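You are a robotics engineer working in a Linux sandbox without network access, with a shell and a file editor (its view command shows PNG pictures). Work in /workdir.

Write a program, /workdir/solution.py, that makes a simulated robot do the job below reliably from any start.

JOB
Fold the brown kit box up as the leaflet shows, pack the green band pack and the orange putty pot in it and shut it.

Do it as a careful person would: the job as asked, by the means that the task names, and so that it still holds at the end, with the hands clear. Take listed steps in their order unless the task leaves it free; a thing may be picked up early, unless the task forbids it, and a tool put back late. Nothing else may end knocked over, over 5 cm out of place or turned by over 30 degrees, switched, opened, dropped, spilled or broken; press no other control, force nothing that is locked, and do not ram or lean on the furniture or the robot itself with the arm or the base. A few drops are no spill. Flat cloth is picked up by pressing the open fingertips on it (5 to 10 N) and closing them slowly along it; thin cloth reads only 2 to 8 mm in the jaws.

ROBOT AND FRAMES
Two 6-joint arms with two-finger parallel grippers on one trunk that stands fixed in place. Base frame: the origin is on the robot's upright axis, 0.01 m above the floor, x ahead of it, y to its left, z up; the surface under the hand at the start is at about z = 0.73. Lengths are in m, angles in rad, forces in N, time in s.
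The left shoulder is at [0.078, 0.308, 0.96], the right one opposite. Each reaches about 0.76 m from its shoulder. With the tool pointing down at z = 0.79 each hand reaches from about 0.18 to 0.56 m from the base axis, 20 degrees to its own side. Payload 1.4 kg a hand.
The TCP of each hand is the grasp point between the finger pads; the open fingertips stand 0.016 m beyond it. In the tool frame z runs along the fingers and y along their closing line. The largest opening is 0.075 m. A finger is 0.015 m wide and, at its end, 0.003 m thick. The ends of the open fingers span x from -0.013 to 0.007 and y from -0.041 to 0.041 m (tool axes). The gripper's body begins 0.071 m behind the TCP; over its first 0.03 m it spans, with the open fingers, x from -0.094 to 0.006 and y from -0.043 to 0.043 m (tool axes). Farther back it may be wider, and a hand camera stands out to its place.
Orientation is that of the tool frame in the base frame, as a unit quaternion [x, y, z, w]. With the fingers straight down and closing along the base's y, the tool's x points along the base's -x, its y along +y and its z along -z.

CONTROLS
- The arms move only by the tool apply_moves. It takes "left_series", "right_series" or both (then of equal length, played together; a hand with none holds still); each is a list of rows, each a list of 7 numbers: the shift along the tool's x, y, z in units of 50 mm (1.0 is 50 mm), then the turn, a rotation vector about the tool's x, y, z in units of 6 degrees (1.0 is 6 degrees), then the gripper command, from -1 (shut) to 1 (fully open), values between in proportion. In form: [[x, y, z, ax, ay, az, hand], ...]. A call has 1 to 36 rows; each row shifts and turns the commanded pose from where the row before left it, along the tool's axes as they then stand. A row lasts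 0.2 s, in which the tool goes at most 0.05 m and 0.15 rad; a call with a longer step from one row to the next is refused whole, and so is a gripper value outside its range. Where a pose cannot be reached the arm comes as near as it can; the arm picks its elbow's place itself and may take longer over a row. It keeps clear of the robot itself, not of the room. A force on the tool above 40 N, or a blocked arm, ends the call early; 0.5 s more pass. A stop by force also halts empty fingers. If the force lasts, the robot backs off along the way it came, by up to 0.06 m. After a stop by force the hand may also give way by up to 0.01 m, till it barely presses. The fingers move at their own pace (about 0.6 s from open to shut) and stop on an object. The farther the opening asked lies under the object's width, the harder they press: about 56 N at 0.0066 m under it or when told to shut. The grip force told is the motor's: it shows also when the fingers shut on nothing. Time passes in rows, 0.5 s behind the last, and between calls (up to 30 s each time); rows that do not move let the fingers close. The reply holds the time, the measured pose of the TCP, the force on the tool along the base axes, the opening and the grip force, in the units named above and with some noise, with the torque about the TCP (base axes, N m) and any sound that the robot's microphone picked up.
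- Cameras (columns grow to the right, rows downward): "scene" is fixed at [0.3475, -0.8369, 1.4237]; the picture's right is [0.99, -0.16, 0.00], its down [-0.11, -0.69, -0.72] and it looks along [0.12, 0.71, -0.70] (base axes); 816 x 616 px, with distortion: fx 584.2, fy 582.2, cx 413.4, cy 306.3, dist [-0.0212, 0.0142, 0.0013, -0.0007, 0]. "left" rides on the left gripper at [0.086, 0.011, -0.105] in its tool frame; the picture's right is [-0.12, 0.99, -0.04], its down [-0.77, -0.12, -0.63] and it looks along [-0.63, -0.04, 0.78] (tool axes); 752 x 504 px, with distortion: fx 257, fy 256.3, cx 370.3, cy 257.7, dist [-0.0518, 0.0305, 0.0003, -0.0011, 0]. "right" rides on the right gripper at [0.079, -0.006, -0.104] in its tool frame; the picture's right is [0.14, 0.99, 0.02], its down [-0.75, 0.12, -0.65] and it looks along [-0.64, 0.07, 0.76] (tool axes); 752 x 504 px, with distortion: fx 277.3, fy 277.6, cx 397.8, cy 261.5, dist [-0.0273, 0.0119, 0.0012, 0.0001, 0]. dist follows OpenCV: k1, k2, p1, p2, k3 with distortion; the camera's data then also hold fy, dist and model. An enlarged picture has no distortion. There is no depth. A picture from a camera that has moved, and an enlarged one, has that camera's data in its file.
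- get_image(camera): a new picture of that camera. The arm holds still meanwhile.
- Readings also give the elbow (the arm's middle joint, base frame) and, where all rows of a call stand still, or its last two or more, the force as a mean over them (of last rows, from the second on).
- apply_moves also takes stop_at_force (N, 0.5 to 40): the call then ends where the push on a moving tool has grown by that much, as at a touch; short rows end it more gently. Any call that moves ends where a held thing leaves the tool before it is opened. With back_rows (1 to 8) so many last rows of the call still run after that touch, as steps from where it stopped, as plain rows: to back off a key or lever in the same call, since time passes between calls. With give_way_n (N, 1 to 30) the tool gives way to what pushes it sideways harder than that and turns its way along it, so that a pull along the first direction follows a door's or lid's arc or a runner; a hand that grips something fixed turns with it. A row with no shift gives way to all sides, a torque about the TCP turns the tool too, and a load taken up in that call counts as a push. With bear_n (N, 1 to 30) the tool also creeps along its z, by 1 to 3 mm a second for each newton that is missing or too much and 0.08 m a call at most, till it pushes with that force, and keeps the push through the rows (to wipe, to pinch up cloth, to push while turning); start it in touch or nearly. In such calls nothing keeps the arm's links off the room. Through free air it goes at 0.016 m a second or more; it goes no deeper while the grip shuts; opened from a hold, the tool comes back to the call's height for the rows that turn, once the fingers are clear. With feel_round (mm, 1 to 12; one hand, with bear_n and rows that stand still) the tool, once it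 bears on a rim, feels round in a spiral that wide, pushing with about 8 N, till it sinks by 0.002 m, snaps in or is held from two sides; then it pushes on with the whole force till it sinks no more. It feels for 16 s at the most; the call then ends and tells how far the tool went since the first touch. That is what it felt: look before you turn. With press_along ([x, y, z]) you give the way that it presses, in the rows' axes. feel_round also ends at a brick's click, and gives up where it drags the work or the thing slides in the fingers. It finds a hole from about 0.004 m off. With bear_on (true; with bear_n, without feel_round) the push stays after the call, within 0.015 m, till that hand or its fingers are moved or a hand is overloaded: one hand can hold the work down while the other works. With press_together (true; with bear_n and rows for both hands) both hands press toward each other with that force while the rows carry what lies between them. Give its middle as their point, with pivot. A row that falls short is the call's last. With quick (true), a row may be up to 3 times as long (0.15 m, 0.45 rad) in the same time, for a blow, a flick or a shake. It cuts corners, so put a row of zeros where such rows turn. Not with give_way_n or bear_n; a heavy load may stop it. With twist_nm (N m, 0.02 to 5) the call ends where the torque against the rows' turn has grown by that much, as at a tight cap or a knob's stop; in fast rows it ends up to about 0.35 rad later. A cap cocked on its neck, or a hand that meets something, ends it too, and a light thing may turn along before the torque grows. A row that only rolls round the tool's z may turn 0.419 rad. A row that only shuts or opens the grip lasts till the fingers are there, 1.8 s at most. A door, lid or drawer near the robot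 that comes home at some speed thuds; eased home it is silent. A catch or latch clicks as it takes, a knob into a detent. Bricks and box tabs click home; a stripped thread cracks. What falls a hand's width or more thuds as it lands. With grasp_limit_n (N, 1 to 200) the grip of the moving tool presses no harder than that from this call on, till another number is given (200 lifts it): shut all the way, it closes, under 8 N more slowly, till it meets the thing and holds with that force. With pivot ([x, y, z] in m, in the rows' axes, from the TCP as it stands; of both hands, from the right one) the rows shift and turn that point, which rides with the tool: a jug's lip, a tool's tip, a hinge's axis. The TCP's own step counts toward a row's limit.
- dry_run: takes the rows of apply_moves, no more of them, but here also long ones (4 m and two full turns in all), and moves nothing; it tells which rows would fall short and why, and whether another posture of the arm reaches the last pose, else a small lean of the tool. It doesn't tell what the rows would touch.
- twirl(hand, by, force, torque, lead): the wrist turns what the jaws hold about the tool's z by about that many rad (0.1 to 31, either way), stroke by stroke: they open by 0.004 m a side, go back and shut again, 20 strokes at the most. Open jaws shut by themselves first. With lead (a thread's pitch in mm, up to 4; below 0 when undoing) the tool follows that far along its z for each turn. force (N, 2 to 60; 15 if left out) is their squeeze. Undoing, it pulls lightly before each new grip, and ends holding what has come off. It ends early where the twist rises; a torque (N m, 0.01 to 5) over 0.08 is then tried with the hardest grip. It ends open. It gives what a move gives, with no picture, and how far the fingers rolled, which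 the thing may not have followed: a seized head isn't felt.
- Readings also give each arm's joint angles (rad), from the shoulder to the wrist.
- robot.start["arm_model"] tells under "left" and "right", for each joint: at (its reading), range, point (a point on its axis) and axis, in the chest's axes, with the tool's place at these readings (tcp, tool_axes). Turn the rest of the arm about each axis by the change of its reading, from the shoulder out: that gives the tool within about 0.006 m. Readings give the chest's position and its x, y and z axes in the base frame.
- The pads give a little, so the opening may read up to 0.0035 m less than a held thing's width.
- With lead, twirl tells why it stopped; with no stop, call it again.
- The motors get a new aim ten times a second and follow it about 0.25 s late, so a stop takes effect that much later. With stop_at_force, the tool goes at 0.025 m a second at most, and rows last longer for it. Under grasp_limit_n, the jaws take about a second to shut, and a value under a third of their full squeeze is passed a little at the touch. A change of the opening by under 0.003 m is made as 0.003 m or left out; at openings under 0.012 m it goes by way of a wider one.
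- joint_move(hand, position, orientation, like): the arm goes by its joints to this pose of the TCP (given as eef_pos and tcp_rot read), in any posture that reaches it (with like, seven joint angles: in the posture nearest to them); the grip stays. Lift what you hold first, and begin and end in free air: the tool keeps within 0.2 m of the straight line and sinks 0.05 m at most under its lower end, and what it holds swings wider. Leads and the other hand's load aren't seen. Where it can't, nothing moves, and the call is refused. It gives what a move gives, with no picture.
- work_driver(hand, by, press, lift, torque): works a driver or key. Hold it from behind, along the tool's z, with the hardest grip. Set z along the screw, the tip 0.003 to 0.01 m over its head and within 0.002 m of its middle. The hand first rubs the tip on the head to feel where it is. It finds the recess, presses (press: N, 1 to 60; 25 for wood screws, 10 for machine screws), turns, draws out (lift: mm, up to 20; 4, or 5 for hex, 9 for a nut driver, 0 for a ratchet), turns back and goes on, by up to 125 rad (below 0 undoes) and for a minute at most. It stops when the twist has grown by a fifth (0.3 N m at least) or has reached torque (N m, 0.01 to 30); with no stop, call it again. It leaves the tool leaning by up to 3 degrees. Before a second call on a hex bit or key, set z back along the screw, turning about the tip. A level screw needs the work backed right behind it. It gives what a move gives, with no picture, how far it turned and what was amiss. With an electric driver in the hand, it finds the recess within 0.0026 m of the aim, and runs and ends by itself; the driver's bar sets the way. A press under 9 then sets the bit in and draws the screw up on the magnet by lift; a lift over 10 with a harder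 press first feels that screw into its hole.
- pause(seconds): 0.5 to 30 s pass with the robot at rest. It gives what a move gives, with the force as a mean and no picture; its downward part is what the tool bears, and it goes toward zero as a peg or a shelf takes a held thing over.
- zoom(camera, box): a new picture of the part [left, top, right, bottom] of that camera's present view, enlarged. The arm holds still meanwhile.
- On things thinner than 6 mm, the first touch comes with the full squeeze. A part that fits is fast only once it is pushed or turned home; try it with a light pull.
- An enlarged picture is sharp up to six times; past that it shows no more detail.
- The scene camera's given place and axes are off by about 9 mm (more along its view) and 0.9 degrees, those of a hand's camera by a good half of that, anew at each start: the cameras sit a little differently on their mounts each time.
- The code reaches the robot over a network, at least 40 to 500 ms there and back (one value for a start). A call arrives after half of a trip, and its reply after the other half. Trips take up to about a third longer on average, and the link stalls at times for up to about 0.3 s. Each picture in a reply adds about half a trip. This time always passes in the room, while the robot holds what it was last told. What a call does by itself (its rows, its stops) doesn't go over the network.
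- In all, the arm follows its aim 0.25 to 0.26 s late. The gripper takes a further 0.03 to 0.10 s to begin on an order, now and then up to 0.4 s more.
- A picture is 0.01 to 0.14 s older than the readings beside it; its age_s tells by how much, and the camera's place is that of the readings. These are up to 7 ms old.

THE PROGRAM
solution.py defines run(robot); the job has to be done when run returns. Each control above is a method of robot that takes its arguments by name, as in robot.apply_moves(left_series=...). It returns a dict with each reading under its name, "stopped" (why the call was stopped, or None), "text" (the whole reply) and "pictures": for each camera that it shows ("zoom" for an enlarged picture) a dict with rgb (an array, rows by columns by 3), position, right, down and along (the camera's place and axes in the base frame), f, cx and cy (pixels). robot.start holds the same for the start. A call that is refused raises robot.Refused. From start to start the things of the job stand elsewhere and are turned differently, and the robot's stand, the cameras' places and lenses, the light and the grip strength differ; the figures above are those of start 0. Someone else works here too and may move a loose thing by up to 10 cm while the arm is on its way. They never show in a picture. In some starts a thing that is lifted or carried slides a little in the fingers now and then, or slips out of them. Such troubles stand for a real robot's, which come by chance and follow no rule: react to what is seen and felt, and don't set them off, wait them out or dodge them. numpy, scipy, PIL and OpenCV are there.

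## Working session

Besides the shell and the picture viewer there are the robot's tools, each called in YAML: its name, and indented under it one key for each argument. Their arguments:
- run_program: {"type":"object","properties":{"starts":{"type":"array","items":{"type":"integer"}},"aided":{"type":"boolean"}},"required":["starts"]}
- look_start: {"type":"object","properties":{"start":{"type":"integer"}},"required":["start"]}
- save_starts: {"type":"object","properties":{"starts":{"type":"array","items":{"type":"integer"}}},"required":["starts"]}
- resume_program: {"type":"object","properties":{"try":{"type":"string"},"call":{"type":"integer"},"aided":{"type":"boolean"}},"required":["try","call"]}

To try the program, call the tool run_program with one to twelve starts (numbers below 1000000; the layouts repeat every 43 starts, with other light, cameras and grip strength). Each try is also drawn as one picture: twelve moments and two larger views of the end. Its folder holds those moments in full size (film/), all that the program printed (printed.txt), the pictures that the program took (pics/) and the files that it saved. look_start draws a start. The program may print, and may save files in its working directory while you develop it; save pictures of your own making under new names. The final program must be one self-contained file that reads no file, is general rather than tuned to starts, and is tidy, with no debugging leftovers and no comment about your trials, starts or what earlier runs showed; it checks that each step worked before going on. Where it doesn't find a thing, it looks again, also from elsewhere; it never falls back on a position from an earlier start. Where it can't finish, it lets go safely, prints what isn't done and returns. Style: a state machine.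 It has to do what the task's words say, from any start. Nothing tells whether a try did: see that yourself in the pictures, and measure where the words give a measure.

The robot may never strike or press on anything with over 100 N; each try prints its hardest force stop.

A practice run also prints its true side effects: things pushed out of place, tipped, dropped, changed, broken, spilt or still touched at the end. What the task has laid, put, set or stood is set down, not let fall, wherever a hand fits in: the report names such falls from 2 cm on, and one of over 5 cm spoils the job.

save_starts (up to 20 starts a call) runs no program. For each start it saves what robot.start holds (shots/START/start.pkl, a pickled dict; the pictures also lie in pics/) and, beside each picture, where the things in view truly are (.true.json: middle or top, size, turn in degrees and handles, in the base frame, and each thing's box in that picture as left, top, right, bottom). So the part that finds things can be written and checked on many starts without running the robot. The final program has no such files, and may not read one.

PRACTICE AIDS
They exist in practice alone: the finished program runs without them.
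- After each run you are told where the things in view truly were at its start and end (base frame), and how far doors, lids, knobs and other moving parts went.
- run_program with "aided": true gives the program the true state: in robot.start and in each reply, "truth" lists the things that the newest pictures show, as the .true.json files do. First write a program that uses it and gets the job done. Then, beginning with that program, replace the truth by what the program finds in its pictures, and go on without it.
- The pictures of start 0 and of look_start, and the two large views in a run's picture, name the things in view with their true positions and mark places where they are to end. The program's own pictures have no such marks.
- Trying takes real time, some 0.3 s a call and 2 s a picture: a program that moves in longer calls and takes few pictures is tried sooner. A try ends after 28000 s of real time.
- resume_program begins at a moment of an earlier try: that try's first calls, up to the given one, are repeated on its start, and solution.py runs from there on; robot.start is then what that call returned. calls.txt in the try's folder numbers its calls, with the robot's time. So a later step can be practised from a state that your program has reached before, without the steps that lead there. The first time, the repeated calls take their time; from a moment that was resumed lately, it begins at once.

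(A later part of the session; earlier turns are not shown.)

```bash
cd /workdir && cat src/j_pack.py src/k_job.py
```

```text
# ----------------------------------------------------------------------------
# Packing
# ----------------------------------------------------------------------------

STOWAGE = np.array([78, 65]) * MM
PINCH = 11 * MM


def stowed_by(item, place):
    """How far an item at this place in the box keeps from where wings and flap come down."""
    return STOWAGE - np.abs(apply(place, item.body)[:, :2]).max(0)


def straddle(lean, roll, gap):
    """The tool with its lowest fingertip on the ground and the middle of its pads over the origin."""
    rot = spin(Y, -lean) @ DOWN
    pose = frame(spin(X, roll)) @ tip_pose(rot[:, 2] * 9 * MM, rot, TIP - 4 * MM * X * (1 - abs(rot[2, 0])))
    return shifted(pose, -min(apply(pose, lowest_tip(rot, side * gap / 2))[2] for side in SIGNS) * Z)


def swung(swing):
    """How a long item moves when its far end is pushed round by this angle."""
    return frame(spin(Z, swing), -30 * MM * X) @ frame(None, 30 * MM * X)


class Take(Plan):
    """The jaws take an item by its sides, after it has been swung round; closing, they turn it square."""

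    touching = ("flat",)

    def __init__(self, item, hand, end, swing, turn, lean, roll, along, slack):
        self.item, self.hand, self.end, self.swing, self.lean, self.along = item, hand, end, swing, lean, along
        askew = 0 if item.round else abs(turn)
        self.gap = min(item.size[1] + slack + 0.55 * MM * askew, OPEN)
        self.local = frame(spin(Z, end)) @ swung(swing) @ frame(spin(Z, turn), along * X) @ straddle(lean, roll, self.gap)
        self.cost = (lean ** 2 / 130 + roll ** 2 / 8 + askew ** 2 / 15 + 4 * abs(swing) ** 0.5) * MM
        self.cost += 0.2 * (along / item.size[0]) ** 2 + 2 * (22 * MM - slack)
        self.text = f"Take {hand} {item.name[:5]} e{end:.0f} s{swing} t{turn:.0f} l{lean:.0f} r{roll:.0f} a{along*1000:.0f} g{self.gap*1000:.0f}"

    def __repr__(self):
        return self.text

    def pose(self, up):
        return shifted(self.item.pose @ self.local, up * Z)

    def stands(self, box):
        return [(self.pose(up), self.gap, ()) for up in (3 * MM, 0.05)]


class Nudge(Plan):
    """Shut fingertips push one end of a long item round, so that a take can reach the other."""

    touching = ("flat",)

    def __init__(self, take, hand, veer, turn, lean):
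        self.hand, self.item, self.take = hand, take.item, take
        bearing = bearing_of(self.item.pose[:3, 3] - SHOULDER[hand]) + veer
        self.rot = attitude(bearing + turn, bearing + 180, lean)
        self.cost = (lean ** 2 / 130 + turn ** 2 / 400) * MM
        self.text = f"Nudge {hand} v{veer:.0f} t{turn:.0f} l{lean:.0f}"

    def __repr__(self):
        return self.text

    def pose(self, up, share=0, off=17 * MM):
        swing = self.take.swing
        spot = 32 * MM, -np.sign(swing) * (self.item.size[1] / 2 + off), up
        spot = apply(self.item.pose @ frame(spin(Z, self.take.end)) @ swung(share * swing), spot)
        return tip_pose(spot, self.rot, lowest_tip(self.rot))

    def stands(self, box):
        return [(pose, SHUT, ()) for pose in (self.pose(0.05), self.pose(3 * MM), self.pose(3 * MM, 1, FINGER))]


class Put(Plan):
    """Sets a held item down in the box; if the hand leans less than it did, the floor turns it level in the jaws."""

    def __init__(self, item, other, others, hand, taken, about, turn, x, y, lean, roll):
        self.item, self.hand, self.gap, self.tilt = item, hand, item.size[1] + 9 * MM, abs(lean - taken)
        self.place = frame(spin(Z, about + turn), (x, y, HALF_CARD))
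        self.local = straddle(lean, roll, self.gap)
        fingers = apply(self.pose(IDENTITY, 0), hand_parts(round(self.gap, 3))[:2].reshape(-1, 3))
        reach = (np.vstack([apply(self.place, item.body), fingers]) @ ROUND.T).max(0)
        apart = max(((apply(place, other.body) @ ROUND.T).min(0) - reach).max() for place in others)
        self.spare = np.r_[2 * stowed_by(item, self.place), apart - (8 * MM if other.packed is None else 0)]
        self.cost = (self.tilt ** 2 / 40 + roll ** 2 / 4) * MM
        self.text = f"Put {hand} {x*1000:.0f},{y*1000:.0f} y{about+turn:.0f} l{lean:.0f} r{roll:.0f} {self.spare*1000}"

    def __repr__(self):
        return self.text

    def pose(self, box, up):
        along = 0 if self.item.round else apply(self.item.grip, TIP - PINCH * Z)[0]
        return box @ self.place @ shifted(self.local, along * X + up * Z)

    def hover(self, box):
        return self.pose(box, 0.075 + 0.7 * self.item.size[0] * np.sin(np.radians(self.tilt)))

    def stands(self, box):
        return [(pose, self.gap, ()) for pose in (self.pose(box, 2 * MM), self.pose(box, 0.04), self.hover(box))]


class Packer(Hands):
    """Finds the items, takes them and sets them down in the box."""

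    def __init__(self, robot):
        super().__init__(robot)
        self.items, self.map, self.taken = make_items(), None, None

    def sight(self, item, views):
        """Takes in where these views show an item lying; tells whether they do."""
        pose, share = max((item.find(self.belief, self.map, view) for view in views), key=lambda found: found[1])
        report_item(item, pose, share)
        if share > 0.6:
            if item.pose is not None and pose[:3, 0] @ item.pose[:3, 0] < 0:
                pose = pose @ frame(spin(Z, 180))
            item.pose, self.obstacles[item.name] = pose, apply(pose, item.body)
            place = inverse(self.belief.box) @ pose
            if self.locked and stowed_by(item, place).min() > -4 * MM:
                item.packed = place
                del self.obstacles[item.name]
        return share > 0.6

    def seek(self, item):
        """Looks for an item where it was last seen, and then all over the table."""
        centre = self.belief.box[:3, 3]
        targets = [] if item.pose is None else [item.pose[:3, 3]]
        for target in targets + [centre + way for way in (0.15 * X, 0 * X, 0.12 * X - 0.15 * Y)]:
            for hand, turn in itertools.product(HANDS[::1 if target[1] > -0.05 else -1], (0, 45)):
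                with contextlib.suppress(NoRoom):
                    view = self.peer(hand, target, turn)
                    for other in self.items:
                        if other is not item and other.packed is None:
                            self.sight(other, [view])
                    if self.sight(item, [view]):
                        return
        raise Trouble("the %s is not to be seen" % item.name)

    def peer(self, hand, target, turn=0):
        self.park(OTHER[hand])
        self.travel(hand, self.viewpoint(hand, target, turn, 0, 0.13), OPEN)
        return self.picture(hand)

    def takes(self, item):
        found = []
        for hand in HANDS:
            way = (item.pose[:3, 3] - SHOULDER[hand])[:2]
            far = np.interp(np.linalg.norm(way), (0.5, 0.7), (0, 1))
            if item.round:
                choices, turn, along = [[bearing_of(way) - bearing_of(item.pose[:3, 0])], [0]], 100 - 75 * far, 9 * MM
            else:
                choices, turn, along = [(0, 180), (0, -30, 30, -55, 55)], 22, 32 * MM
            found += self.families(Take, (item, hand), choices,
                                   [(-turn, turn), (45 * far - 10, 55), (-10, 10), (-along, 0), (13 * MM, 22 * MM)])
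        return found

    def puts(self, take):
        other, = (each for each in self.items if each is not take.item)
        others = [other.packed] if other.packed is not None else other.berths
        return self.families(Put, (take.item, other, others, take.hand, take.lean), [(-90, -45, 0, 45, 90) * 2],
                             [(-25, 25), (-0.05, 0.05), (-0.038, 0.038), (-15, 35), (-8, 8)])

    def choose_for(self, item, families):
        """The best plan for handling an item, which does not count as being in the way itself."""
        body = self.obstacles.pop(item.name)
        try:
            return self.choose(families)[0]
        finally:
            self.obstacles[item.name] = body

    def fetch(self, item):
        """Takes an item in such a way that it can be put into the box, or swings it round for that."""
        take = self.choose_for(item, self.takes(item))
        item.grip = shifted(straddle(take.lean, 0, 0), take.along * X + 2 * MM * Z)
        self.choose_for(item, self.puts(take))
        if take.swing:
            self.nudge(self.choose_for(item, self.families(Nudge, (take,), [HANDS * 2], [(-40, 40), (-90, 90), (15, 60)])))
        else:
            self.take(take)

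    def approach(self, plan, gap):
        """Brings the fingertips down beside an item, if it still lies there; gives the trim that this needs."""
        hand, item, expected = plan.hand, plan.item, plan.pose(0.05)
        self.park(OTHER[hand])
        self.travel(hand, expected, gap)
        seen = self.sight(item, [self.picture(hand)])
        if not seen or np.linalg.norm(apply(plan.pose(0.05), WRIST) - apply(expected, WRIST)) > 0.02:
            raise Trouble("the %s is no longer where it was" % item.name)
        return (self.land(hand, plan.pose(0)) - plan.pose(0))[:3, 3]

    def nudge(self, nudge):
        trim = self.approach(nudge, SHUT)
        path = [nudge.pose(4 * MM), *(nudge.pose(4 * MM, share, 0) for share in np.linspace(0, 1, 5))]
        self.move(nudge.hand, [shifted(pose, trim) for pose in path + [nudge.pose(4 * MM, 1), nudge.pose(0.05, 1)]], 0.006)

    def take(self, take):
        hand, item = take.hand, take.item
        trim = self.approach(take, take.gap)
        self.move(hand, [shifted(take.pose(2.5 * MM), trim), SHUT, SHUT], 0.01, grasp_limit_n=14)
        self.where(hand)
        if not -6 * MM < self.gap(hand) - item.size[1] < 9 * MM:
            raise Trouble("the jaws have missed the %s" % item.name)
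        self.taken = take
        del self.obstacles[item.name]
        self.move(hand, [take.pose(0.05)], 0.02)

    def carrying(self, hand):
        return bool(self.taken) and self.taken.hand == hand and self.gap(hand) > self.taken.item.size[1] / 2

    def carry(self, goal):
        hand, item = self.taken.hand, self.taken.item
        space = self.space(hand)
        space.load = apply(inverse(item.grip), block(*zip(item.body.min(0) - 8 * MM, item.body.max(0) + 8 * MM)))[None]
        self.move(hand, space.route(self.aim(hand), goal, self.gap(hand)), 0.03)
        self.anchor(hand)

    def check_grip(self):
        """Sees how the item now sits in the jaws, and where the box is below it."""
        hand, item = self.taken.hand, self.taken.item
        view = self.picture(hand)
        camera, (rays, plain) = self.belief.camera(view)[0], item.rays(view)
        if not self.carrying(hand):
            raise Trouble("the %s has slipped out of the jaws" % item.name)
        pose = self.pose(hand) @ inverse(item.grip)
        own = unit(rays) @ unit(apply(inverse(camera), pose[:3, 3])) > 0.8
        if own.any():
            seen, share = item.fit(camera, rays[own], plain[own], [pose], (0.012, 0.001, 0.004, 0.02, 0.15, 0.02))
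            log('in hand', round(share, 2), (inverse(pose) @ seen)[:3, 3] * 1000, np.degrees(rotvec((inverse(pose) @ seen)[:3, :3])))
            pose = seen if share > 0.3 else pose
        item.grip = inverse(pose) @ self.pose(hand)
        view.hide([apply(inverse(camera) @ pose, item.body[::5])])
        self.take_in([view], {})

    def put(self):
        hand, item, belief = self.taken.hand, self.taken.item, self.belief
        put, = self.choose(self.puts(self.taken))
        self.carry(put.hover(belief.box))
        self.check_grip()
        trim = self.settle(hand, put.hover(belief.box))
        self.set_down(shifted(put.pose(belief.box, 0), trim), put.gap, 0.075)
        item.pose = belief.box @ put.place
        if not self.sight(item, [self.picture(hand)]):
            self.seek(item)

    def set_down(self, pose, gap, lift):
        hand = self.taken.hand
        self.move(hand, [shifted(pose, 1.5 * MM * Z)], 0.01, stop_at_force=GUARD)
        self.where(hand)
        self.taken = None
        self.move(hand, [gap, gap, gap, shifted(pose, lift * Z)], 0.015)


class Rehearsal(Packer):
    """Plans a step, up to its first move, for the box at a stand; notes the plans and their room."""

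    def __init__(self, hands, stand, step):
        vars(self).update(vars(hands), belief=copy.deepcopy(hands.belief), stand=stand, plans=[], room=np.inf)
        self.elsewhere = (stand != hands.belief.stand).any()
        if self.elsewhere:
            self.hold = None
            self.belief.expect_box(*stand, MM, 1)
        with contextlib.suppress(Trouble):
            step(self)

    def choose(self, *search):
        room, plans = roomiest(*search)
        self.room = min(self.room, room)
        self.plans.append(plans)
        return plans or self.travel()

    @property
    def strain(self):
        return sum(plan.cost for plans in self.plans for plan in plans or ()) - 20 * min(self.room, ENOUGH)

    def travel(self, *_):
        raise Trouble("a rehearsal makes no moves")

    move = travel


# ----------------------------------------------------------------------------
# The job, as a state machine
# ----------------------------------------------------------------------------

SIDES = ("near", "far")
EARS = ("far back ear", "near back ear", "far front ear", "near front ear")
HINGE = [(0,), (180,)]
RAISING = [(0, 0, 0), (5, 20, 15), (10, 42, 20), (30, 43, 20), (65, 44, 20), (90, 50, 22)]
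LIFTED = 9

# Where the box should stand for a step (x, distance from the instruments, yaw), a spot beside
# the card that must be free for a fingertip, and how to vary the stand; lengths in mm.
NEARBY = np.array([(0, 0, 0), (0, 0, -10), (0, 0, 10), (25, 0, 0), (-25, 0, 0), (0, 35, 0), (0, -35, 0),
                   (-25, 0, -18), (25, 0, 18)])
AFAR = np.array([(0, 0, 0), (0, 100, 0), (-25, -60, 0), (0, 170, 0), (0, 100, 25), (0, 170, -25), (0, 230, 0)])
Place = collections.namedtuple("Place", "x distance yaw spot variations", defaults=[(0, 0), NEARBY])
WALL_PLACE = Place(395, 250, 5, (0, 200))
LID_PLACE = Place(385, 175, 3, (0, -315))
PACK_PLACE = Place(385, 175, 3, variations=AFAR)
SHUT_PLACE = Place(385, 175, 3)

# The angle at which a crease should rest, below which it is folded again, and below which it
# is of no use; the furthest that it can be folded; where the box is held; and where it stands.
Crease = collections.namedtuple("Crease", "rest good least furthest hold place")
CREASES = {
    "near": Crease(83, 72, 62, 141, ON_FLOOR, Place(405, 250, 8, (-153, 0))),
    "far": Crease(83, 72, 62, 141, ON_FLOOR, Place(385, 250, 5, (153, -30))),
    "far back ear": Crease(92, 87, 78, 160, ANYWHERE, WALL_PLACE),
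    "near back ear": Crease(92, 87, 78, 160, ANYWHERE, WALL_PLACE),
    "far front ear": Crease(78, 68, 58, 155, ANYWHERE, WALL_PLACE),
    "near front ear": Crease(78, 68, 58, 155, ANYWHERE, WALL_PLACE),
    "far wing": Crease(97, 91, 84, 172, ON_LID, Place(370, 115, 0, (142, -230))),
    "near wing": Crease(97, 91, 84, 172, ON_LID, Place(395, 115, 6, (-142, -230))),
    "flap": Crease(66, 56, 45, 150, ON_LID, Place(390, 115, 4, (0, -343))),
}


class Defeat(Exception):
    """The job cannot be finished."""


class Job(Packer):
    """Each state makes one step, or finds its part done, and gives the next state."""

    def __init__(self, robot):
        super().__init__(robot)
        self.tries = collections.Counter()

    def run(self):
        state, upset = self.survey, False
        try:
            while state:
                try:
                    if upset:
                        self.recover()
                    upset = False
                    state = state()
                    checkpoint(self, state)
                except (Trouble, self.robot.Refused) as trouble:
                    log('TROUBLE', trouble)
                    upset = True
                    self.count(state.__name__, 8, trouble)
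        except Defeat as defeat:
            print("Not done: %s, and all that follows it (%s)." % (state.__doc__.lower().rstrip("."), defeat))
        self.withdraw()

    def count(self, what, most, complaint):
        """Counts a try at something, and gives the number of earlier ones."""
        self.tries[what] += 1
        if self.tries[what] > most:
            raise Defeat(complaint)
        return self.tries[what] - 1

    def let_go(self):
        """Frees and lifts the working hand and then the holding one; a carried item is kept."""
        holding, self.hold = self.hold and self.hold.hand, None
        for hand in sorted(HANDS, key=lambda name: name == holding):
            gap = SHUT if self.carrying(hand) else min(self.gap(hand) + 0.015, OPEN)
            rise = self.table + 0.11 - apply(self.pose(hand), TIP)[2]
            if rise > 0:
                with contextlib.suppress(Trouble):
                    self.move(hand, [self.pose(hand), gap, gap, shifted(self.pose(hand), rise * Z)], 0.015)
        if not any(map(self.carrying, HANDS)):
            self.taken = None

    def withdraw(self):
        self.let_go()
        with contextlib.suppress(Trouble, self.robot.Refused):
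            if self.taken:
                self.carry(self.taken.pose(0.05))
                self.set_down(self.taken.pose(0), self.taken.gap, 0.05)
            for hand in HANDS:
                self.park(hand)

    def recover(self):
        """After a step has gone wrong: gets clear and sees anew where the box is and how it is folded."""
        self.let_go()
        self.rehearsed = []
        if self.map and not self.taken:
            for hand in HANDS:
                with contextlib.suppress(Trouble):
                    self.park(hand)
            self.belief.loosen_box(8 * MM, 3)
            self.inspect(self.expected)

    def inspect(self, folds):
        """Looks at the box with each hand's camera in turn."""
        frames = panel_frames(self.belief.angles)
        target = np.mean([0 * Z] + [apply(frames[name], PANELS[name].hinge) for name in folds], 0) * [1, 1, 0]
        self.lift_off()
        turn = CHANCE.uniform(-25, 25)
        self.take_in([self.peer(hand, apply(self.belief.box, target), turn) for hand in HANDS], folds, True)

    def crowding(self, stand, spot):
        """By how much, at this stand, the card lacks free table, and a spot beside it."""
        belief = self.belief
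        rim = np.vstack([a + (np.roll(a, 1, 0) - a) * share for a in outlines(belief.angles) for share in (0, 0.33, 0.67)])
        rim, pose = rim[rim[:, 2] < 0.025], belief.box_at(stand)
        spot = apply(pose, [(*spot, 0)] * np.array(MM))
        return np.maximum([6 * MM - self.map.clearance(apply(pose, rim)).min(),
                           -self.map.clearance(apply(blend(belief.box, pose, 0.5), rim)).min() / 2,
                           0.1 - self.map.support(pose[:3, 3]),
                           18 * MM - self.map.clearance(spot).min(), 14 * MM - self.map.support(spot).min()], 0)

    def stands(self, place):
        """Free stands for the box near a place; first the present one, if it is nearly as good."""
        def misfit(stand, wish):
            distance = self.map.before_fence(stand * (1, 1, 0))
            return np.r_[((stand[0] / MM, distance / MM, stand[2]) - wish) / (20, 20, 7),
                         self.crowding(stand, place.spot) / (5 * MM)]

        for number, wish in enumerate(place[:3] + place.variations):
            ideal = np.array([wish[0] * MM, self.map.before_fence(wish[0] * MM * X) - wish[1] * MM, wish[2]])
            best = min((least_squares(misfit, ideal + offset, x_scale=(0.02, 0.02, 7), diff_step=0.01, args=(wish,))
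                        for offset in block((-0.02, 0.02), (-0.02, 0.02), (-8, 8))), key=lambda result: result.cost)
            if number == 0 and (misfit(self.belief.stand, wish) ** 2).sum() / 2 < best.cost + 1.5:
                yield self.belief.stand
            yield best.x

    def perform(self, place, step):
        """Makes a step, after sliding the box to where the hands have room for it."""
        belief, rehearsals = self.belief, []
        walls = [side for side in SIDES if belief.angles[side] > 60]
        for stand in self.stands(place) if walls else [belief.stand]:
            rehearsals.append(Rehearsal(self, stand, step))
            log('stand', (stand * [1000, 1000, 1]).round(), round(rehearsals[-1].room * 1000, 1), round(self.crowding(stand, place.spot).max() * 1000))
            if rehearsals[-1].room > -0.7 * MM * len(rehearsals):
                break
        best = max(rehearsals, key=lambda rehearsal: rehearsal.room - 1.5 * MM * rehearsal.elsewhere)
        if best.room < TIGHT:
            raise NoRoom("the hands have no room for the next step")
        if best.elsewhere:
            self.shift(walls, best.stand)
        self.rehearsed = best.plans if (np.abs(belief.stand - best.stand) < (8 * MM, 8 * MM, 2.5)).all() else []
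        return step(self)

    def wanting(self, names):
        """Those of these creases that have to be folded further."""
        return [name for name in names if self.belief.angles[name]
                < (CREASES[name].good if self.tries["fold", name] < 2 else CREASES[name].least)]

    def next_stroke(self, name):
        """Lifts a flat panel off the table, or folds it so far that it springs back to its rest."""
        crease = CREASES[name]
        peak = min(ELASTIC + crease.rest / self.keep, crease.furthest)
        if name in EARS:
            return lambda hands: hands.tuck(name, crease.hold, peak)
        if self.belief.angles[name] > LIFTED:
            return lambda hands: hands.push((name,), HINGE, crease.hold, peak, 7.5 if name in SIDES else 6)
        force = (9 if name in SIDES else 8) + self.tries["lift", name]
        return lambda hands: hands.prise((name,), HINGE, crease.hold, force)

    def crease(self, name):
        """Makes the next stroke on a crease, and learns how much of a fold the card keeps."""
        crease, belief = CREASES[name], self.belief
        reached = self.perform(crease.place, self.next_stroke(name))
        if reached is None:
            self.count(("lift", name), 5, "the %s panel does not lift" % name)
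            return
        self.count(("fold", name), 5, "the %s panel does not stay folded" % name)
        if belief.doubt(name) > 4:
            self.inspect({name: crease.rest})
        if belief.angles[name] > 0.6 * crease.rest and reached > 90:
            self.keep = np.clip(belief.angles[name] / (reached - ELASTIC), 0.4, 0.8)

    def survey(self):
        """Finding the box."""
        belief = self.belief
        belief.mean[:3] = 0.4, -0.15, 0.737
        if locate_box(belief, [self.overview(), *map(self.picture, HANDS)], np.arange(0, 360, 4)) < 0.6:
            for hand in HANDS:
                self.travel(hand, forward(hand, PARKED[hand] * CHANCE.uniform(0.3, 1, 6)), OPEN)
            raise Trouble("no flat box is to be seen")
        sides = apply(belief.box, np.vstack(outlines({})))[:, 1]
        self.obstacles = {"left": block((0, 1), (sides.max(), 1), (0, self.table + 0.125)),
                          "right": block((0.2, 1), (-1, sides.min()), (0, self.table + 0.07))}
        views = self.calibrate("right") + self.calibrate("left")
        self.park("left")
        views.append(self.overview())
        fit_box(belief, views[-1:])
        self.map = TableMap(belief, views)
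        self.obstacles = dict(self.map.pieces)
        for item in self.items:
            self.sight(item, views)
        return self.uncover

    def uncover(self):
        """Freeing the blank."""
        if len(self.map.covered) < (8, 35, np.inf)[self.tries["sweep"]]:
            return self.sides
        self.tries["sweep"] += 1
        self.sweep(self.map.covered)
        for hand in HANDS:
            self.park(hand)
        return self.survey

    def sides(self):
        """Folding the sides up."""
        def ease(side):
            room = Rehearsal(self, self.belief.stand, self.next_stroke(side)).room
            return min(room, ENOUGH) - self.crowding(self.belief.stand, CREASES[side].place.spot).sum() / 2

        order = sorted(SIDES, key=self.belief.angles.get, reverse=True)
        if self.belief.angles[order[0]] <= LIFTED:
            order.sort(key=ease, reverse=True)
        return self.fold_all(order, self.sides, self.ears)

    def fold_all(self, names, this, following):
        wanting = self.wanting(names)
        if wanting:
            self.crease(wanting[0])
        return this if wanting else following

    def ears(self):
        """Turning the ears in."""
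        return self.fold_all(EARS, self.ears, self.front)

    def front(self):
        """Rolling the front wall over till its tabs click."""
        if self.locked:
            return self.wings
        behind = (-65, 65), (-65, 0)
        if apply(panel_frame("inner", self.belief.angles), PANELS["inner"].spot(PANELS["inner"].length))[2] < 9 * MM:
            force = 8 + self.count(("lift", FRONT), 6, "the front wall does not lift") / 2
            self.perform(WALL_PLACE, lambda hands: hands.prise(FRONT, RAISING, behind, force, 70))
        elif self.belief.angles["front"] < 25:
            self.count(("fold", FRONT), 4, "the front wall does not stay up")
            self.perform(WALL_PLACE, lambda hands: hands.push(FRONT, RAISING, behind, 140, 6))
        else:
            self.count(("roll", FRONT), 4, "the tabs do not click")
            self.perform(WALL_PLACE, lambda hands: hands.roll(((-65, 65), (-200, 0))))
        return self.front

    def wings(self):
        """Creasing the lid's wings and flap."""
        return self.fold_all(["far wing", "near wing", "flap"], self.wings, self.back)

    def back(self):
        """Raising the back wall and the lid."""
        if self.belief.angles["back"] > 22:
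            return self.pack
        if self.belief.angles["lid"] + self.belief.angles["back"] < 10:
            earlier = self.count(("lift", LID), 5, "the lid does not lift")
            spots = (-45, 45), (20, 50)
            self.perform(LID_PLACE, lambda hands: hands.prise(LID, HINGE, spots, 7 + earlier / 2, 40 + 2 * earlier))
        else:
            self.count(("fold", LID), 4, "the back wall does not stay up")
            self.perform(LID_PLACE, Hands.raise_back)
        return self.back

    def pack(self):
        """Packing the band pack and the putty pot."""
        if self.taken:
            self.put()
        for item in self.items:
            if item.packed is None:
                self.seek(item)
        loose = [item for item in self.items if item.packed is None]
        if not loose:
            return self.shut
        self.count("take", 12, "the %s cannot be taken" % loose[0].name)
        steps = [functools.partial(Packer.fetch, item=item) for item in loose]
        if steps[1:]:
            steps.sort(key=lambda step: Rehearsal(self, self.belief.stand, step).strain)
        self.perform(PACK_PLACE, steps[0])
        return self.pack

    def shut(self):
        """Shutting the lid."""
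        if self.belief.angles["back"] + self.belief.angles["lid"] > 175:
            return None
        self.count("shut", 4, "the lid does not stay shut")
        self.perform(SHUT_PLACE, Hands.shut_lid)
        return self.shut


def run(robot):
    Job(robot).run()
```

```bash
cd /workdir && cat src/f_rig.py src/g_strokes.py
```

```text
# ----------------------------------------------------------------------------
# Moving and looking
# ----------------------------------------------------------------------------

OPEN, SHUT = 0.075, 0.0
GUARD = 22
OTHER = {"left": "right", "right": "left"}


class Rig:
    """Drives the robot in true base-frame poses, and keeps the belief up to date."""

    def __init__(self, robot):
        self.robot = robot
        self.reply = robot.start
        self.belief = Belief(robot.start)
        self.scene = View("scene", robot.start["pictures"]["scene"])
        self.command = {hand: self.read(hand) for hand in HANDS}
        self.opening = {hand: self.gap(hand) for hand in HANDS}
        self.adrift = set()
        self.heard = ""
        self.locked = ()
        self.obstacles = {}
        self.hold = None
        self.expected = {}

    def call(self, control, **arguments):
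        reply = getattr(self.robot, control)(**arguments)
        if "left_eef_pos" in reply:
            self.reply = reply
            self.heard += reply["text"].lower()
        return reply

    def read(self, hand):
        return frame(Rotation.from_quat(self.reply[hand + "_tcp_rot"]).as_matrix(),
                     self.reply[hand + "_eef_pos"])

    def gap(self, hand):
        return self.reply[hand + "_finger_gap"]

    def pose(self, hand):
        return self.belief.true_pose(hand, self.read(hand))

    def aim(self, hand):
        return self.belief.true_pose(hand, self.command[hand])

    def lag(self, hand):
        """How far the fingertips are from where they are told to be."""
        return apply(self.read(hand), TIP) - apply(self.command[hand], TIP)

    def rows(self, goals, step):
        """Cuts goals into rows: the goal's number, and for each hand its read pose and opening."""
        now, rows = {hand: (self.command[hand], self.opening[hand]) for hand in goals[0]}, []
        for number, goal in enumerate(goals):
            ends, count = dict(now), 1
            for hand, end in goal.items():
                pose, opening = now[hand]
                if np.isscalar(end):
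                    now[hand] = ends[hand] = pose, end
                    continue
                end, wanted = end if isinstance(end, tuple) else (end, opening)
                ends[hand] = within_reach(hand, self.belief.read_pose(hand, end)), wanted
                way = inverse(pose) @ ends[hand][0]
                turn = np.linalg.norm(rotvec(way[:3, :3])) / min(0.145, 12 * step)
                count = max(count, int(max(np.linalg.norm(way[:3, 3]) / step, turn,
                                           abs(wanted - opening) / step)) + 1)
            for share in np.arange(1, count + 1) / count:
                rows.append((number, {hand: (blend(pose, ends[hand][0], share), opening + (ends[hand][1] - opening) * share)
                                      for hand, (pose, opening) in now.items()}))
            now = ends
        return rows

    def move_together(self, goals, step=0.045, **options):
        """Takes the hands through goals; each gives a hand a pose, an opening, or both."""
        rows = self.rows(goals, step)
        for first in range(0, len(rows), 36):
            series = {hand + "_series": [] for hand in goals[0]}
            for _, row in rows[first:first + 36]:
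                for hand, (pose, opening) in row.items():
                    way = inverse(self.command[hand]) @ pose
                    series[hand + "_series"].append([float(v) for v in (
                        *(way[:3, 3] / 0.05), *(np.degrees(rotvec(way[:3, :3])) / 6),
                        np.clip(2 * opening / OPEN - 1, -1, 1))])
                    self.command[hand], self.opening[hand] = pose, opening
            reply = self.call("apply_moves", **series, **options)
            if reply["stopped"] or "out of reach" in reply["text"]:
                for hand in HANDS if reply["stopped"] else goals[0]:
                    self.command[hand] = self.read(hand)
                    self.adrift.add(hand)
                released = re.search(r"row (\d+).*left the tool", reply["text"])
                if not released:
                    raise Trouble("a move was cut short")
                number, row = rows[:first + int(released[1])][-1]
                self.opening.update({hand: opening for hand, (_, opening) in row.items()})
                self.move_together(goals[number:], step, **options)
                return

    def move(self, hand, path, step=0.045, **options):
        self.move_together([{hand: goal} for goal in path], step, **options)

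    @property
    def table(self):
        return self.belief.box[2, 3] - HALF_CARD

    def space(self, hand, touching=(), alone=False, box=None):
        """The space for an arm: beside the other one as it stands, or alone."""
        other = OTHER[hand]
        pieces = [(block(*PLATFORM), 10 * MM),
                  *((piece, (-1, 0) if name[0] in touching else 0) for name, piece in self.obstacles.items())]
        if not alone:
            pieces += [(part, ARM_CLEARANCE) for part in arm_parts(other, self.pose(other), self.gap(other))]
        offsets = solve_joints(hand, self.read(hand))[0] - solve_joints(hand, self.pose(hand))[0]
        return Space(hand, offsets, self.belief.box if box is None else box, self.belief.angles, pieces, touching)

    def travel(self, hand, goal, gap):
        route = self.space(hand).route(self.aim(hand), goal, gap)
        self.opening[hand] = gap
        self.move(hand, route, grasp_limit_n=200)
        self.anchor(hand)

    def anchor(self, hand):
        """A stop leaves the commanded pose only roughly known; a move by the joints, in free air, sets it anew."""
        if hand in self.adrift:
            pose = self.command[hand]
            with contextlib.suppress(self.robot.Refused):
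                if not self.call("joint_move", hand=hand, position=pose[:3, 3].tolist(),
                                 orientation=Rotation.from_matrix(pose[:3, :3]).as_quat().tolist(),
                                 like=list(self.reply[hand + "_joint angles"]))["stopped"]:
                    self.adrift.remove(hand)

    def park(self, hand):
        goal = forward(hand, PARKED[hand])
        if np.abs(self.aim(hand) - goal).max() > 0.02:
            self.travel(hand, goal, self.opening[hand])

    def settle(self, hand, pose, step=0.015):
        """Goes to a pose in free air and makes up for the arm's lag; gives the amount made up."""
        self.move(hand, [pose], step, stop_at_force=GUARD)
        trim = -0.7 * np.clip(self.lag(hand), -4 * MM, 4 * MM)
        self.move(hand, [shifted(pose, trim)], step)
        return trim

    def bearing(self, hand):
        return self.reply[hand + "_ft_force"][2]

    def land(self, hand, pose):
        """Lowers the fingertips at this pose till they touch; gives the command that just takes them there."""
        trim = self.settle(hand, shifted(pose, 6 * MM * Z)) * [1, 1, 0]
        free = np.clip(self.lag(hand)[2], 2 * MM, 5 * MM)
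        for depth in np.arange(1, 19, 1.7) * MM:
            self.move(hand, [shifted(pose, trim - depth * Z)], 0.004)
            lag = self.lag(hand)[2]
            if self.bearing(hand) > (6 if lag > 3 * MM else 8) or lag > free + 6 * MM:
                self.where(hand)
                return shifted(pose, trim + (apply(self.pose(hand), TIP) - apply(pose, TIP)) * Z)
        raise Trouble("the fingertips met nothing")

    def felt_height(self, hand, tip, height):
        """Takes in that this point of the tool touches at this height in the box's frame."""
        point = apply(self.pose(hand), tip)
        slopes = np.r_[Z, np.cross(point, Z)] @ self.belief.tool_slopes(hand, self.read(hand))
        slopes[self.belief.part["box"]] -= np.r_[Z, np.cross(point - self.belief.box[:3, 3], Z)]
        miss = height - apply(inverse(self.belief.box), point)[2] - 0.07 * MM * self.bearing(hand)
        log('felt', round(miss * 1000, 1))
        if abs(miss) > 7 * MM:
            raise Trouble("the fingertips came down on something else")
        self.belief.measure(slopes, miss, 0.4 * MM)

    def picture(self, name):
        """A hand camera's picture, or the scene camera's enlarged round the box; arms masked."""
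        if name == "scene":
            frames = panel_frames(self.belief.angles)
            corners = np.vstack([apply(frames[n], panel.outline) for n, panel in PANELS.items()])
            camera = self.belief.camera(self.scene)[0]
            pixels = self.scene.pixels(apply(inverse(camera) @ self.belief.box, corners))
            low = np.clip(pixels.min(0) - 35, 0, self.scene.size - 60)
            high = np.clip(pixels.max(0) + 35, 60, self.scene.size)
            reply = self.call("zoom", camera=name, box=[int(v) for v in (*low, *high)])
            view = View(name, reply["pictures"]["zoom"])
        else:
            view = View(name, self.call("get_image", camera=name)["pictures"][name])
        self.mask_robot(view)
        return view

    def mask_robot(self, view):
        parts = [block(*PLATFORM)]
        for hand in HANDS:
            links, own = self.belief.links(hand, self.read(hand)), hand_parts(self.gap(hand))
            parts += [apply(self.pose(hand), p) for p in (own[:-2] if hand == view.name else own)]
            parts += [apply(links[index], p) for index, p in LINK_PARTS]
        to_camera = inverse(self.belief.camera(view)[0])
        view.hide([apply(to_camera, part) for part in parts])

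    def overview(self):
        view = View("scene", self.call("get_image", camera="scene")["pictures"]["scene"])
        self.mask_robot(view)
        return view

    def look(self, *names):
        """Brings the belief up to date, with the folds that the last stroke is expected to have left."""
        self.take_in([self.picture(name) for name in names], self.expected)

    def take_in(self, views, folds, upset=False):
        """Fits the box to these views; where it is not as believed, searches the table and the creases' angles."""
        best = search_folds(self.belief, views, folds)
        if best.share < 0.6:
            moved = copy.deepcopy(self.belief)
            locate_box(moved, [*views, self.overview()], np.arange(-48, 49, 3))
            best = max(best, search_folds(moved, views, folds), key=lambda fit: fit.score)
        if best.share < 0.6 or upset:
            best = search_knocks(best, views, [name for name in HINGES if name not in self.locked])
        _, share, found = best
        report(self.belief, views, folds, share, found)
        if share < 0.45:
            raise Trouble("the box does not look as expected")
        self.belief.mean, self.belief.cov, self.expected = found.mean, found.cov, {}


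# ----------------------------------------------------------------------------
# Strokes: where a hand is, in the box's frame, at each angle of the panel that it folds
# ----------------------------------------------------------------------------

PLAY = 4 * MM
FINGER = 3 * MM
AJAR = 0.04
FRONT = ("front", "rim", "inner")
FRONT_EARS = ("near front ear", "far front ear")
ROLLED = {"front": 89, "rim": 57, "inner": 122, "near": 88, "far": 88, "near front ear": 90, "far front ear": 90}
COVER = ("back", "lid", "flap")
LID = ("lid",)


class Plan:
    """A way to use a hand: the panels that its fingers may touch, and distances of its own to be kept."""

    touching, spare = (), ()


class Hold(Plan):
    """Shut fingers that press flat card onto the table."""

    height, gap, rise = HALF_CARD, SHUT, 0.03

    def __init__(self, hand, force, folds, x, y, yaw, lean_x, lean_y):
        self.folds = folds
        rot = spin((-lean_y, lean_x, 0), 1) @ attitude(yaw)
        self.hand, self.force, self.spot, self.tip = hand, force, np.array([x, y, 0]), lowest_tip(rot)
        self.local = tip_pose(self.spot + self.height * Z, rot, self.tip)
        self.cost = (5 + (lean_x ** 2 + lean_y ** 2) / 160) * MM

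    def __repr__(self):
        return f"Hold {self.hand} {(self.spot[:2]*1000).round()} lean {np.degrees(-self.local[:2,2]).round()} x {self.local[:2,0]}"

    def hover(self, box):
        return shifted(box @ self.local, self.rise * Z), self.gap

    def stands(self, box):
        yield box @ self.local, self.gap, (), pressing(self.hand, box @ self.local, -self.force * Z, self.tip)
        yield *self.hover(box), ()
        if self.folds:
            yield box @ self.local, SHUT, self.folds


class Sweep(Hold):
    """Parted fingers, just above the card and leaning away from a cloth, push it off the flap."""

    gap, rise, touching = 0.045, 0.05, ("cloth",)

    def __init__(self, start, length, yaw, lean):
        super().__init__("right", 0, (), *start, yaw, 0, lean)
        self.length = length

    def stands(self, box):
        return [*super().stands(box), (box @ shifted(self.local, -self.length * Y), self.gap, ())]


class Peer(Plan):
    """An open hand that shows its camera a target from above."""

    def __init__(self, hand, target, turn, sway, height, back, lean, higher):
        way = unit((target - SHOULDER[hand]) * [1, 1, 0])
        bearing = bearing_of(way)
        rot = spin(way, sway) @ attitude(bearing + turn, bearing + 180, lean)
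        self.hand, self.pose = hand, tip_pose(target - way * back + (height + higher) * Z, rot)
        self.cost = (abs(back) + higher) / 10 + abs(lean) * 0.1 * MM

    def __repr__(self):
        return "Peer"

    def stands(self, box):
        return [(self.pose, OPEN, ())]


class Stroke(Plan):
    """The jaws stand across the hinge of a base panel; the outer finger is the one beyond it."""

    radius = 38 * MM
    pushes = 0.0
    berth, lift = 8 * MM, 0.04

    def __init__(self, stages, base, hand, flip, pitch, along):
        self.stages, self.base, self.hand, self.flip, self.along = stages, PANELS[base], hand, flip, along
        across = flip * self.base.outward
        self.upright = spin(self.base.outward, pitch) @ np.array([np.cross(Z, across), across, -Z]).T
        self.cost = pitch ** 2 / 130 * MM + abs(along) * 0.03
        self.text = f"{type(self).__name__} {hand} {base} at{along*1000:.0f} f{flip:.0f} p{pitch:.0f}"

    def __repr__(self):
        return self.text + f" g{(getattr(self,'gap',0) or 0)*1000:.0f}"

    def attitude(self, lean):
        return spin(self.base.axis, lean) @ self.upright

    def outer_tip(self, gap):
        return lowest_tip(self.upright, self.flip * gap / 2)

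    def inner_tip(self, gap):
        return self.outer_tip(-gap)

    def command(self, box, angle, force):
        """The pose and opening under which the working finger pushes with this force."""
        point, rot, gap, way = self.station(angle)
        pose = box @ tip_pose(point + way * [1, 1, 0] * PLAY * min(force, 1), rot, self.tip(gap))
        return pressing(self.hand, pose, box[:3, :3] @ way * force, self.tip(gap)), gap

    def clear(self, box, angle, back, up=0.0):
        """The pose and opening with the working finger drawn back from the card."""
        point, rot, gap, way = self.station(angle)
        return box @ tip_pose(point - unit(way * [1, 1, 0]) * back + up * Z, rot, self.tip(gap)), gap

    def stands(self, box):
        for angle, force in self.stages:
            yield *self.clear(box, angle, 0), self.angles(angle), self.command(box, angle, force)[0]
        for stand in (self.hover(box, 0), self.hover(box)):
            yield *stand, self.angles(self.stages[0][0])

    def hover(self, box, up=0.035):
        return self.clear(box, self.stages[0][0], self.berth, up)

    def progress(self, box, pose, gap, near):
        tip, angles = apply(inverse(box) @ pose, self.tip(gap)), near + np.arange(-40, 41)
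        misses = [np.linalg.norm(point + way * [1, 1, 0] * PLAY - tip)
                  for point, _, _, way in map(self.station, angles)]
        return angles[np.argmin(misses)], min(misses)


class Push(Stroke):
    """The outer finger carries the edge of the last of some hinged panels up and over."""

    def __init__(self, stages, hinges, keys, depth, hand, flip, pitch, along, gap, lean=-7):
        super().__init__(stages, hinges[-1], hand, flip, pitch, along)
        self.lean, self.gap, self.hinges, self.depth = lean, gap, hinges, depth
        self.pushes = stages[0][1]
        self.keys, self.tip = np.array(keys, float), self.outer_tip
        self.touching = hinges + tuple(name for name in PANELS if name.endswith(" ear") and PANELS[name].parent in hinges)
        if hinges == LID:
            self.touching, self.berth, self.lift = COVER, 25 * MM, 0.1

    def angles(self, angle):
        return {name: np.interp(angle, self.keys.sum(1), key) for name, key in zip(self.hinges, self.keys.T)}

    def station(self, angle):
        pose, rot = panel_frame(self.hinges[-1], self.angles(angle)), self.attitude(self.lean)
        edge = apply(pose, self.base.spot(self.base.length, self.along, -HALF_CARD))
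        depth = np.interp(angle, (60, 90), (min(self.depth, 14 * MM), 14 * MM))
        point = edge - depth * spin(self.base.axis, max(angle, 90 + self.lean)) @ self.base.outward
        return point, rot, self.gap, spin(self.base.axis, max(angle, 90 - angle / 3)) @ Z


class Prise(Push):
    """The outer fingertip presses against the cut edge of flat card and lifts it by friction."""

    def station(self, angle):
        return *super().station(angle)[:3], spin(self.base.axis, 90 + max(angle - 16, -angle / 4)) @ Z


class Poke(Stroke):
    """The tips of shut fingers follow the outside of back wall, lid and flap; the keys' numbers stand for angles.

    A key is a panel, the tips' distances in mm from its hinge and off its outer face, the three
    angles, the hand's lean to the front and its force.
    """

    touching = COVER

    def __init__(self, keys, gap, hand, flip, pitch, along, sway):
        super().__init__([(number, key[-1]) for number, key in enumerate(keys)], "lid", hand, flip, pitch, along)
        self.keys, self.gap, self.sway = keys, gap, sway
        self.cost += abs(along) * 0.3 + sway ** 2 * 10 * MM
        self.text += f' s{sway:.1f}'

    def tip(self, gap):
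        return TIP - self.flip * gap / 2 * Y

    def between(self, number, column):
        first = min(int(number), len(self.keys) - 2)
        a, b = (np.array(column(key), float) for key in self.keys[first:first + 2])
        return a + (b - a) * (number - first)

    def angles(self, number):
        return dict(zip(COVER, self.between(number, lambda key: key[3])))

    def station(self, number):
        def spot(key):
            pose = panel_frame(key[0], self.angles(number))
            point = apply(pose, PANELS[key[0]].spot(key[1] * MM, 0, -key[2] * MM - HALF_CARD - FINGER))
            return point + self.along * X, pose[:3, 2]

        point, way = self.between(number, spot)
        lean = self.between(number, lambda key: key[4])
        return point, self.attitude(lean) @ spin(Y, self.sway * (abs(lean) - 30)), self.gap, way

    def hover(self, box, up=0.035):
        return self.clear(box, 0, 0, up)

    def leg(self, first, last):
        """The stages from one key to another."""
        return [(number, self.between(number, lambda key: key[5])) for number in np.arange(first, last + 0.1, 0.25)]


class Tuck(Stroke):
    """The straight edge of the outer finger takes an ear round; it starts low, to spare the side."""

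    radius = 42 * MM

    def __init__(self, stages, ear, side_angle, hand, pitch, lean, turn, gap):
        self.name, self.ear, self.side = ear, PANELS[ear], PANELS[ear].parent
        flip = PANELS[self.side].axis @ self.ear.outward
        super().__init__(stages, self.side, hand, flip, flip * pitch, 0.0)
        self.touching, self.tip, self.side_angle = (ear, self.side), self.outer_tip, side_angle
        self.lean, self.gap, self.turned = lean, gap, spin(Z, -flip * turn) @ self.upright
        self.cost += abs(turn) * 0.2 * MM + (lean + 9) * MM + 0.3 * (gap - AJAR)
        self.text += f" t{turn:.0f} l{lean:.0f}"

    def angles(self, angle):
        rest = self.side_angle
        return {self.side: np.interp(angle, (0, 15, 60, 100), (rest, 86, 84, rest)), self.name: angle}

    def station(self, angle):
        pose = panel_frame(self.name, self.angles(angle))
        way, outward = pose[:3, 2], pose[:3, :3] @ self.ear.outward
        rot = spin(self.base.axis, np.interp(angle, (110, 155), (self.lean, 6))) @ self.turned
        height = np.interp(angle, (20, 60, 125, 155), (20 * MM, 28 * MM, 18 * MM, 14 * MM))
        length = (0.048 - height) / -rot[2, 2]
        edge = np.array([(0.007, self.flip * back * (FINGER + 0.2 * up), TIP[2] - up)
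                         for up in (length, 0) for back in (0, 1)])
        edge = (edge - self.tip(0)) @ rot.T
        spot = apply(pose, self.ear.spot(self.radius, 0, -HALF_CARD) + 20 * MM * self.base.outward)
        point = np.linalg.solve([way, outward, Z], [way @ spot - (edge @ way).max(),
                                                    outward @ (spot - edge[0]), height])
        return point, rot, self.gap, way

    def hover(self, box, up=0.06):
        overhang = min(up, 0.035) / np.tan(np.radians(self.side_angle))
        return self.clear(box, self.stages[0][0], 11 * MM + overhang, up)


class Roll(Push):
    """The inner finger takes the inner wall over and down while the outer one backs the front wall."""

    def __init__(self, stages, keys, hand, flip, pitch, along, lean):
        super().__init__(stages, FRONT, keys, None, hand, flip, pitch, along, None, lean)
        self.tip, self.touching = self.inner_tip, FRONT + FRONT_EARS

    def station(self, angle):
        pose = panel_frame("inner", self.angles(angle))
        lean = self.lean * np.interp(angle, (90, 150, 180, 235, 268), (0.5, 1, 1, 0.45, 0))
        across = spin(self.base.axis, lean) @ Y
        point = apply(pose, self.base.spot(np.interp(angle, (215, 250), (39 * MM, 30 * MM)), self.along, -HALF_CARD))
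        point = point + across * np.interp(angle - lean, (150, 200), (FINGER, 0))
        wall = PANELS["front"].hinge[1] + HALF_CARD + np.interp(angle, (90, 150, 200, 250), (50 * MM, 25 * MM, 14 * MM, 3 * MM))
        wall = max(wall, apply(pose, self.base.hinge)[1] + 6 * MM)
        way = spin(self.base.axis, np.clip(min(self.angles(angle)["front"] + 100, 180), angle - 30, 1.5 * angle - 45)) @ Z
        return point, self.attitude(lean), np.clip((wall - point[1]) / across[1], 13 * MM, OPEN), way


class Clasp(Stroke):
    """The jaws pinch the rolled wall together."""

    def __init__(self, hand, flip, pitch, along):
        super().__init__((), "inner", hand, flip, pitch, along)
        self.touching, self.pitch = FRONT + FRONT_EARS, pitch

    def pose(self, box, up=0.0):
        return box @ tip_pose((self.along, 78 * MM, 32 * MM + up), self.attitude(-1))

    def stands(self, box):
        return [(self.pose(box, up), 0.02, ROLLED) for up in (0, 0.04)]


class Chock(Hold):
    """Shut fingers stand on the floor against the foot of the inner wall."""

    def __init__(self, hand, force, x, *attitude):
        super().__init__(hand, force, (), x, 0.06, *attitude)
        fingers = apply(self.local, hand_parts(SHUT)[:2])
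        self.slack = 73.5 * MM - fingers[:, :4, 1].max()
        self.cost = self.cost / 3 + 3 * max(fingers[..., 1].max() - fingers[:, :4, 1].max(), 0)

    def stands(self, box):
        return [(shifted(pose, -5 * MM * box[:3, 1]), gap, ROLLED, *commands) for pose, gap, _, *commands in super().stands(box)]


class Press(Hold):
    """The flat ends of shut fingers press on the ridge of the rolled wall."""

    height = 57.5 * MM

    def __init__(self, hand, force, x, *attitude):
        super().__init__(hand, force, (), x, 0.075, *attitude)
        rot = self.local[:3, :3]
        self.touching, self.tip, self.local = FRONT + FRONT_EARS, TIP, tip_pose(self.spot + self.height * Z, rot)
        breadth = np.abs(rot[1, :2]) @ (11 * MM, 2 * FINGER)
        self.cost = self.cost / 2 + 4 * (12.6 * MM - breadth) + 0.1 * max(abs(rot[1, 2]) - 0.3, 0)


class Grip(Stroke):
    """The jaws hold a wall upright by its faces."""

    def __init__(self, wall, hand, flip, pitch, along):
        super().__init__((), wall, hand, flip, pitch, along)
        self.touching = (wall,)

    def pose(self, box, out=0.0, up=0.0):
        return box @ tip_pose(self.base.spot(out, self.along, 26 * MM + up), self.upright)

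    def hover(self, box, up=0.045):
        return self.pose(box, 6 * MM, up), AJAR

    def stands(self, box):
        return [(*self.hover(box, up), ()) for up in (0, 0.045)]


class Clamp(Stroke):
    """The jaws hold the box by the top of its finished front wall, leaning away from the lid."""

    touching = FRONT + FRONT_EARS
    force, tip, gap, rise = 3, TIP, 0.032, 0.04

    def __init__(self, folds, hand, flip, pitch, along, lean):
        super().__init__((), "front", hand, flip, pitch, along)
        self.folds, self.spot = folds, np.array([along, 78 * MM, 42 * MM])
        self.local = tip_pose(self.spot, self.attitude(-lean))
        self.cost += lean * 0.3 * MM
        self.text += f" l{lean:.0f}"

    def hover(self, box):
        return shifted(box @ self.local, self.rise * Z), self.gap

    def stands(self, box):
        return [(box @ self.local, self.gap, self.folds), (*self.hover(box), ())]
```

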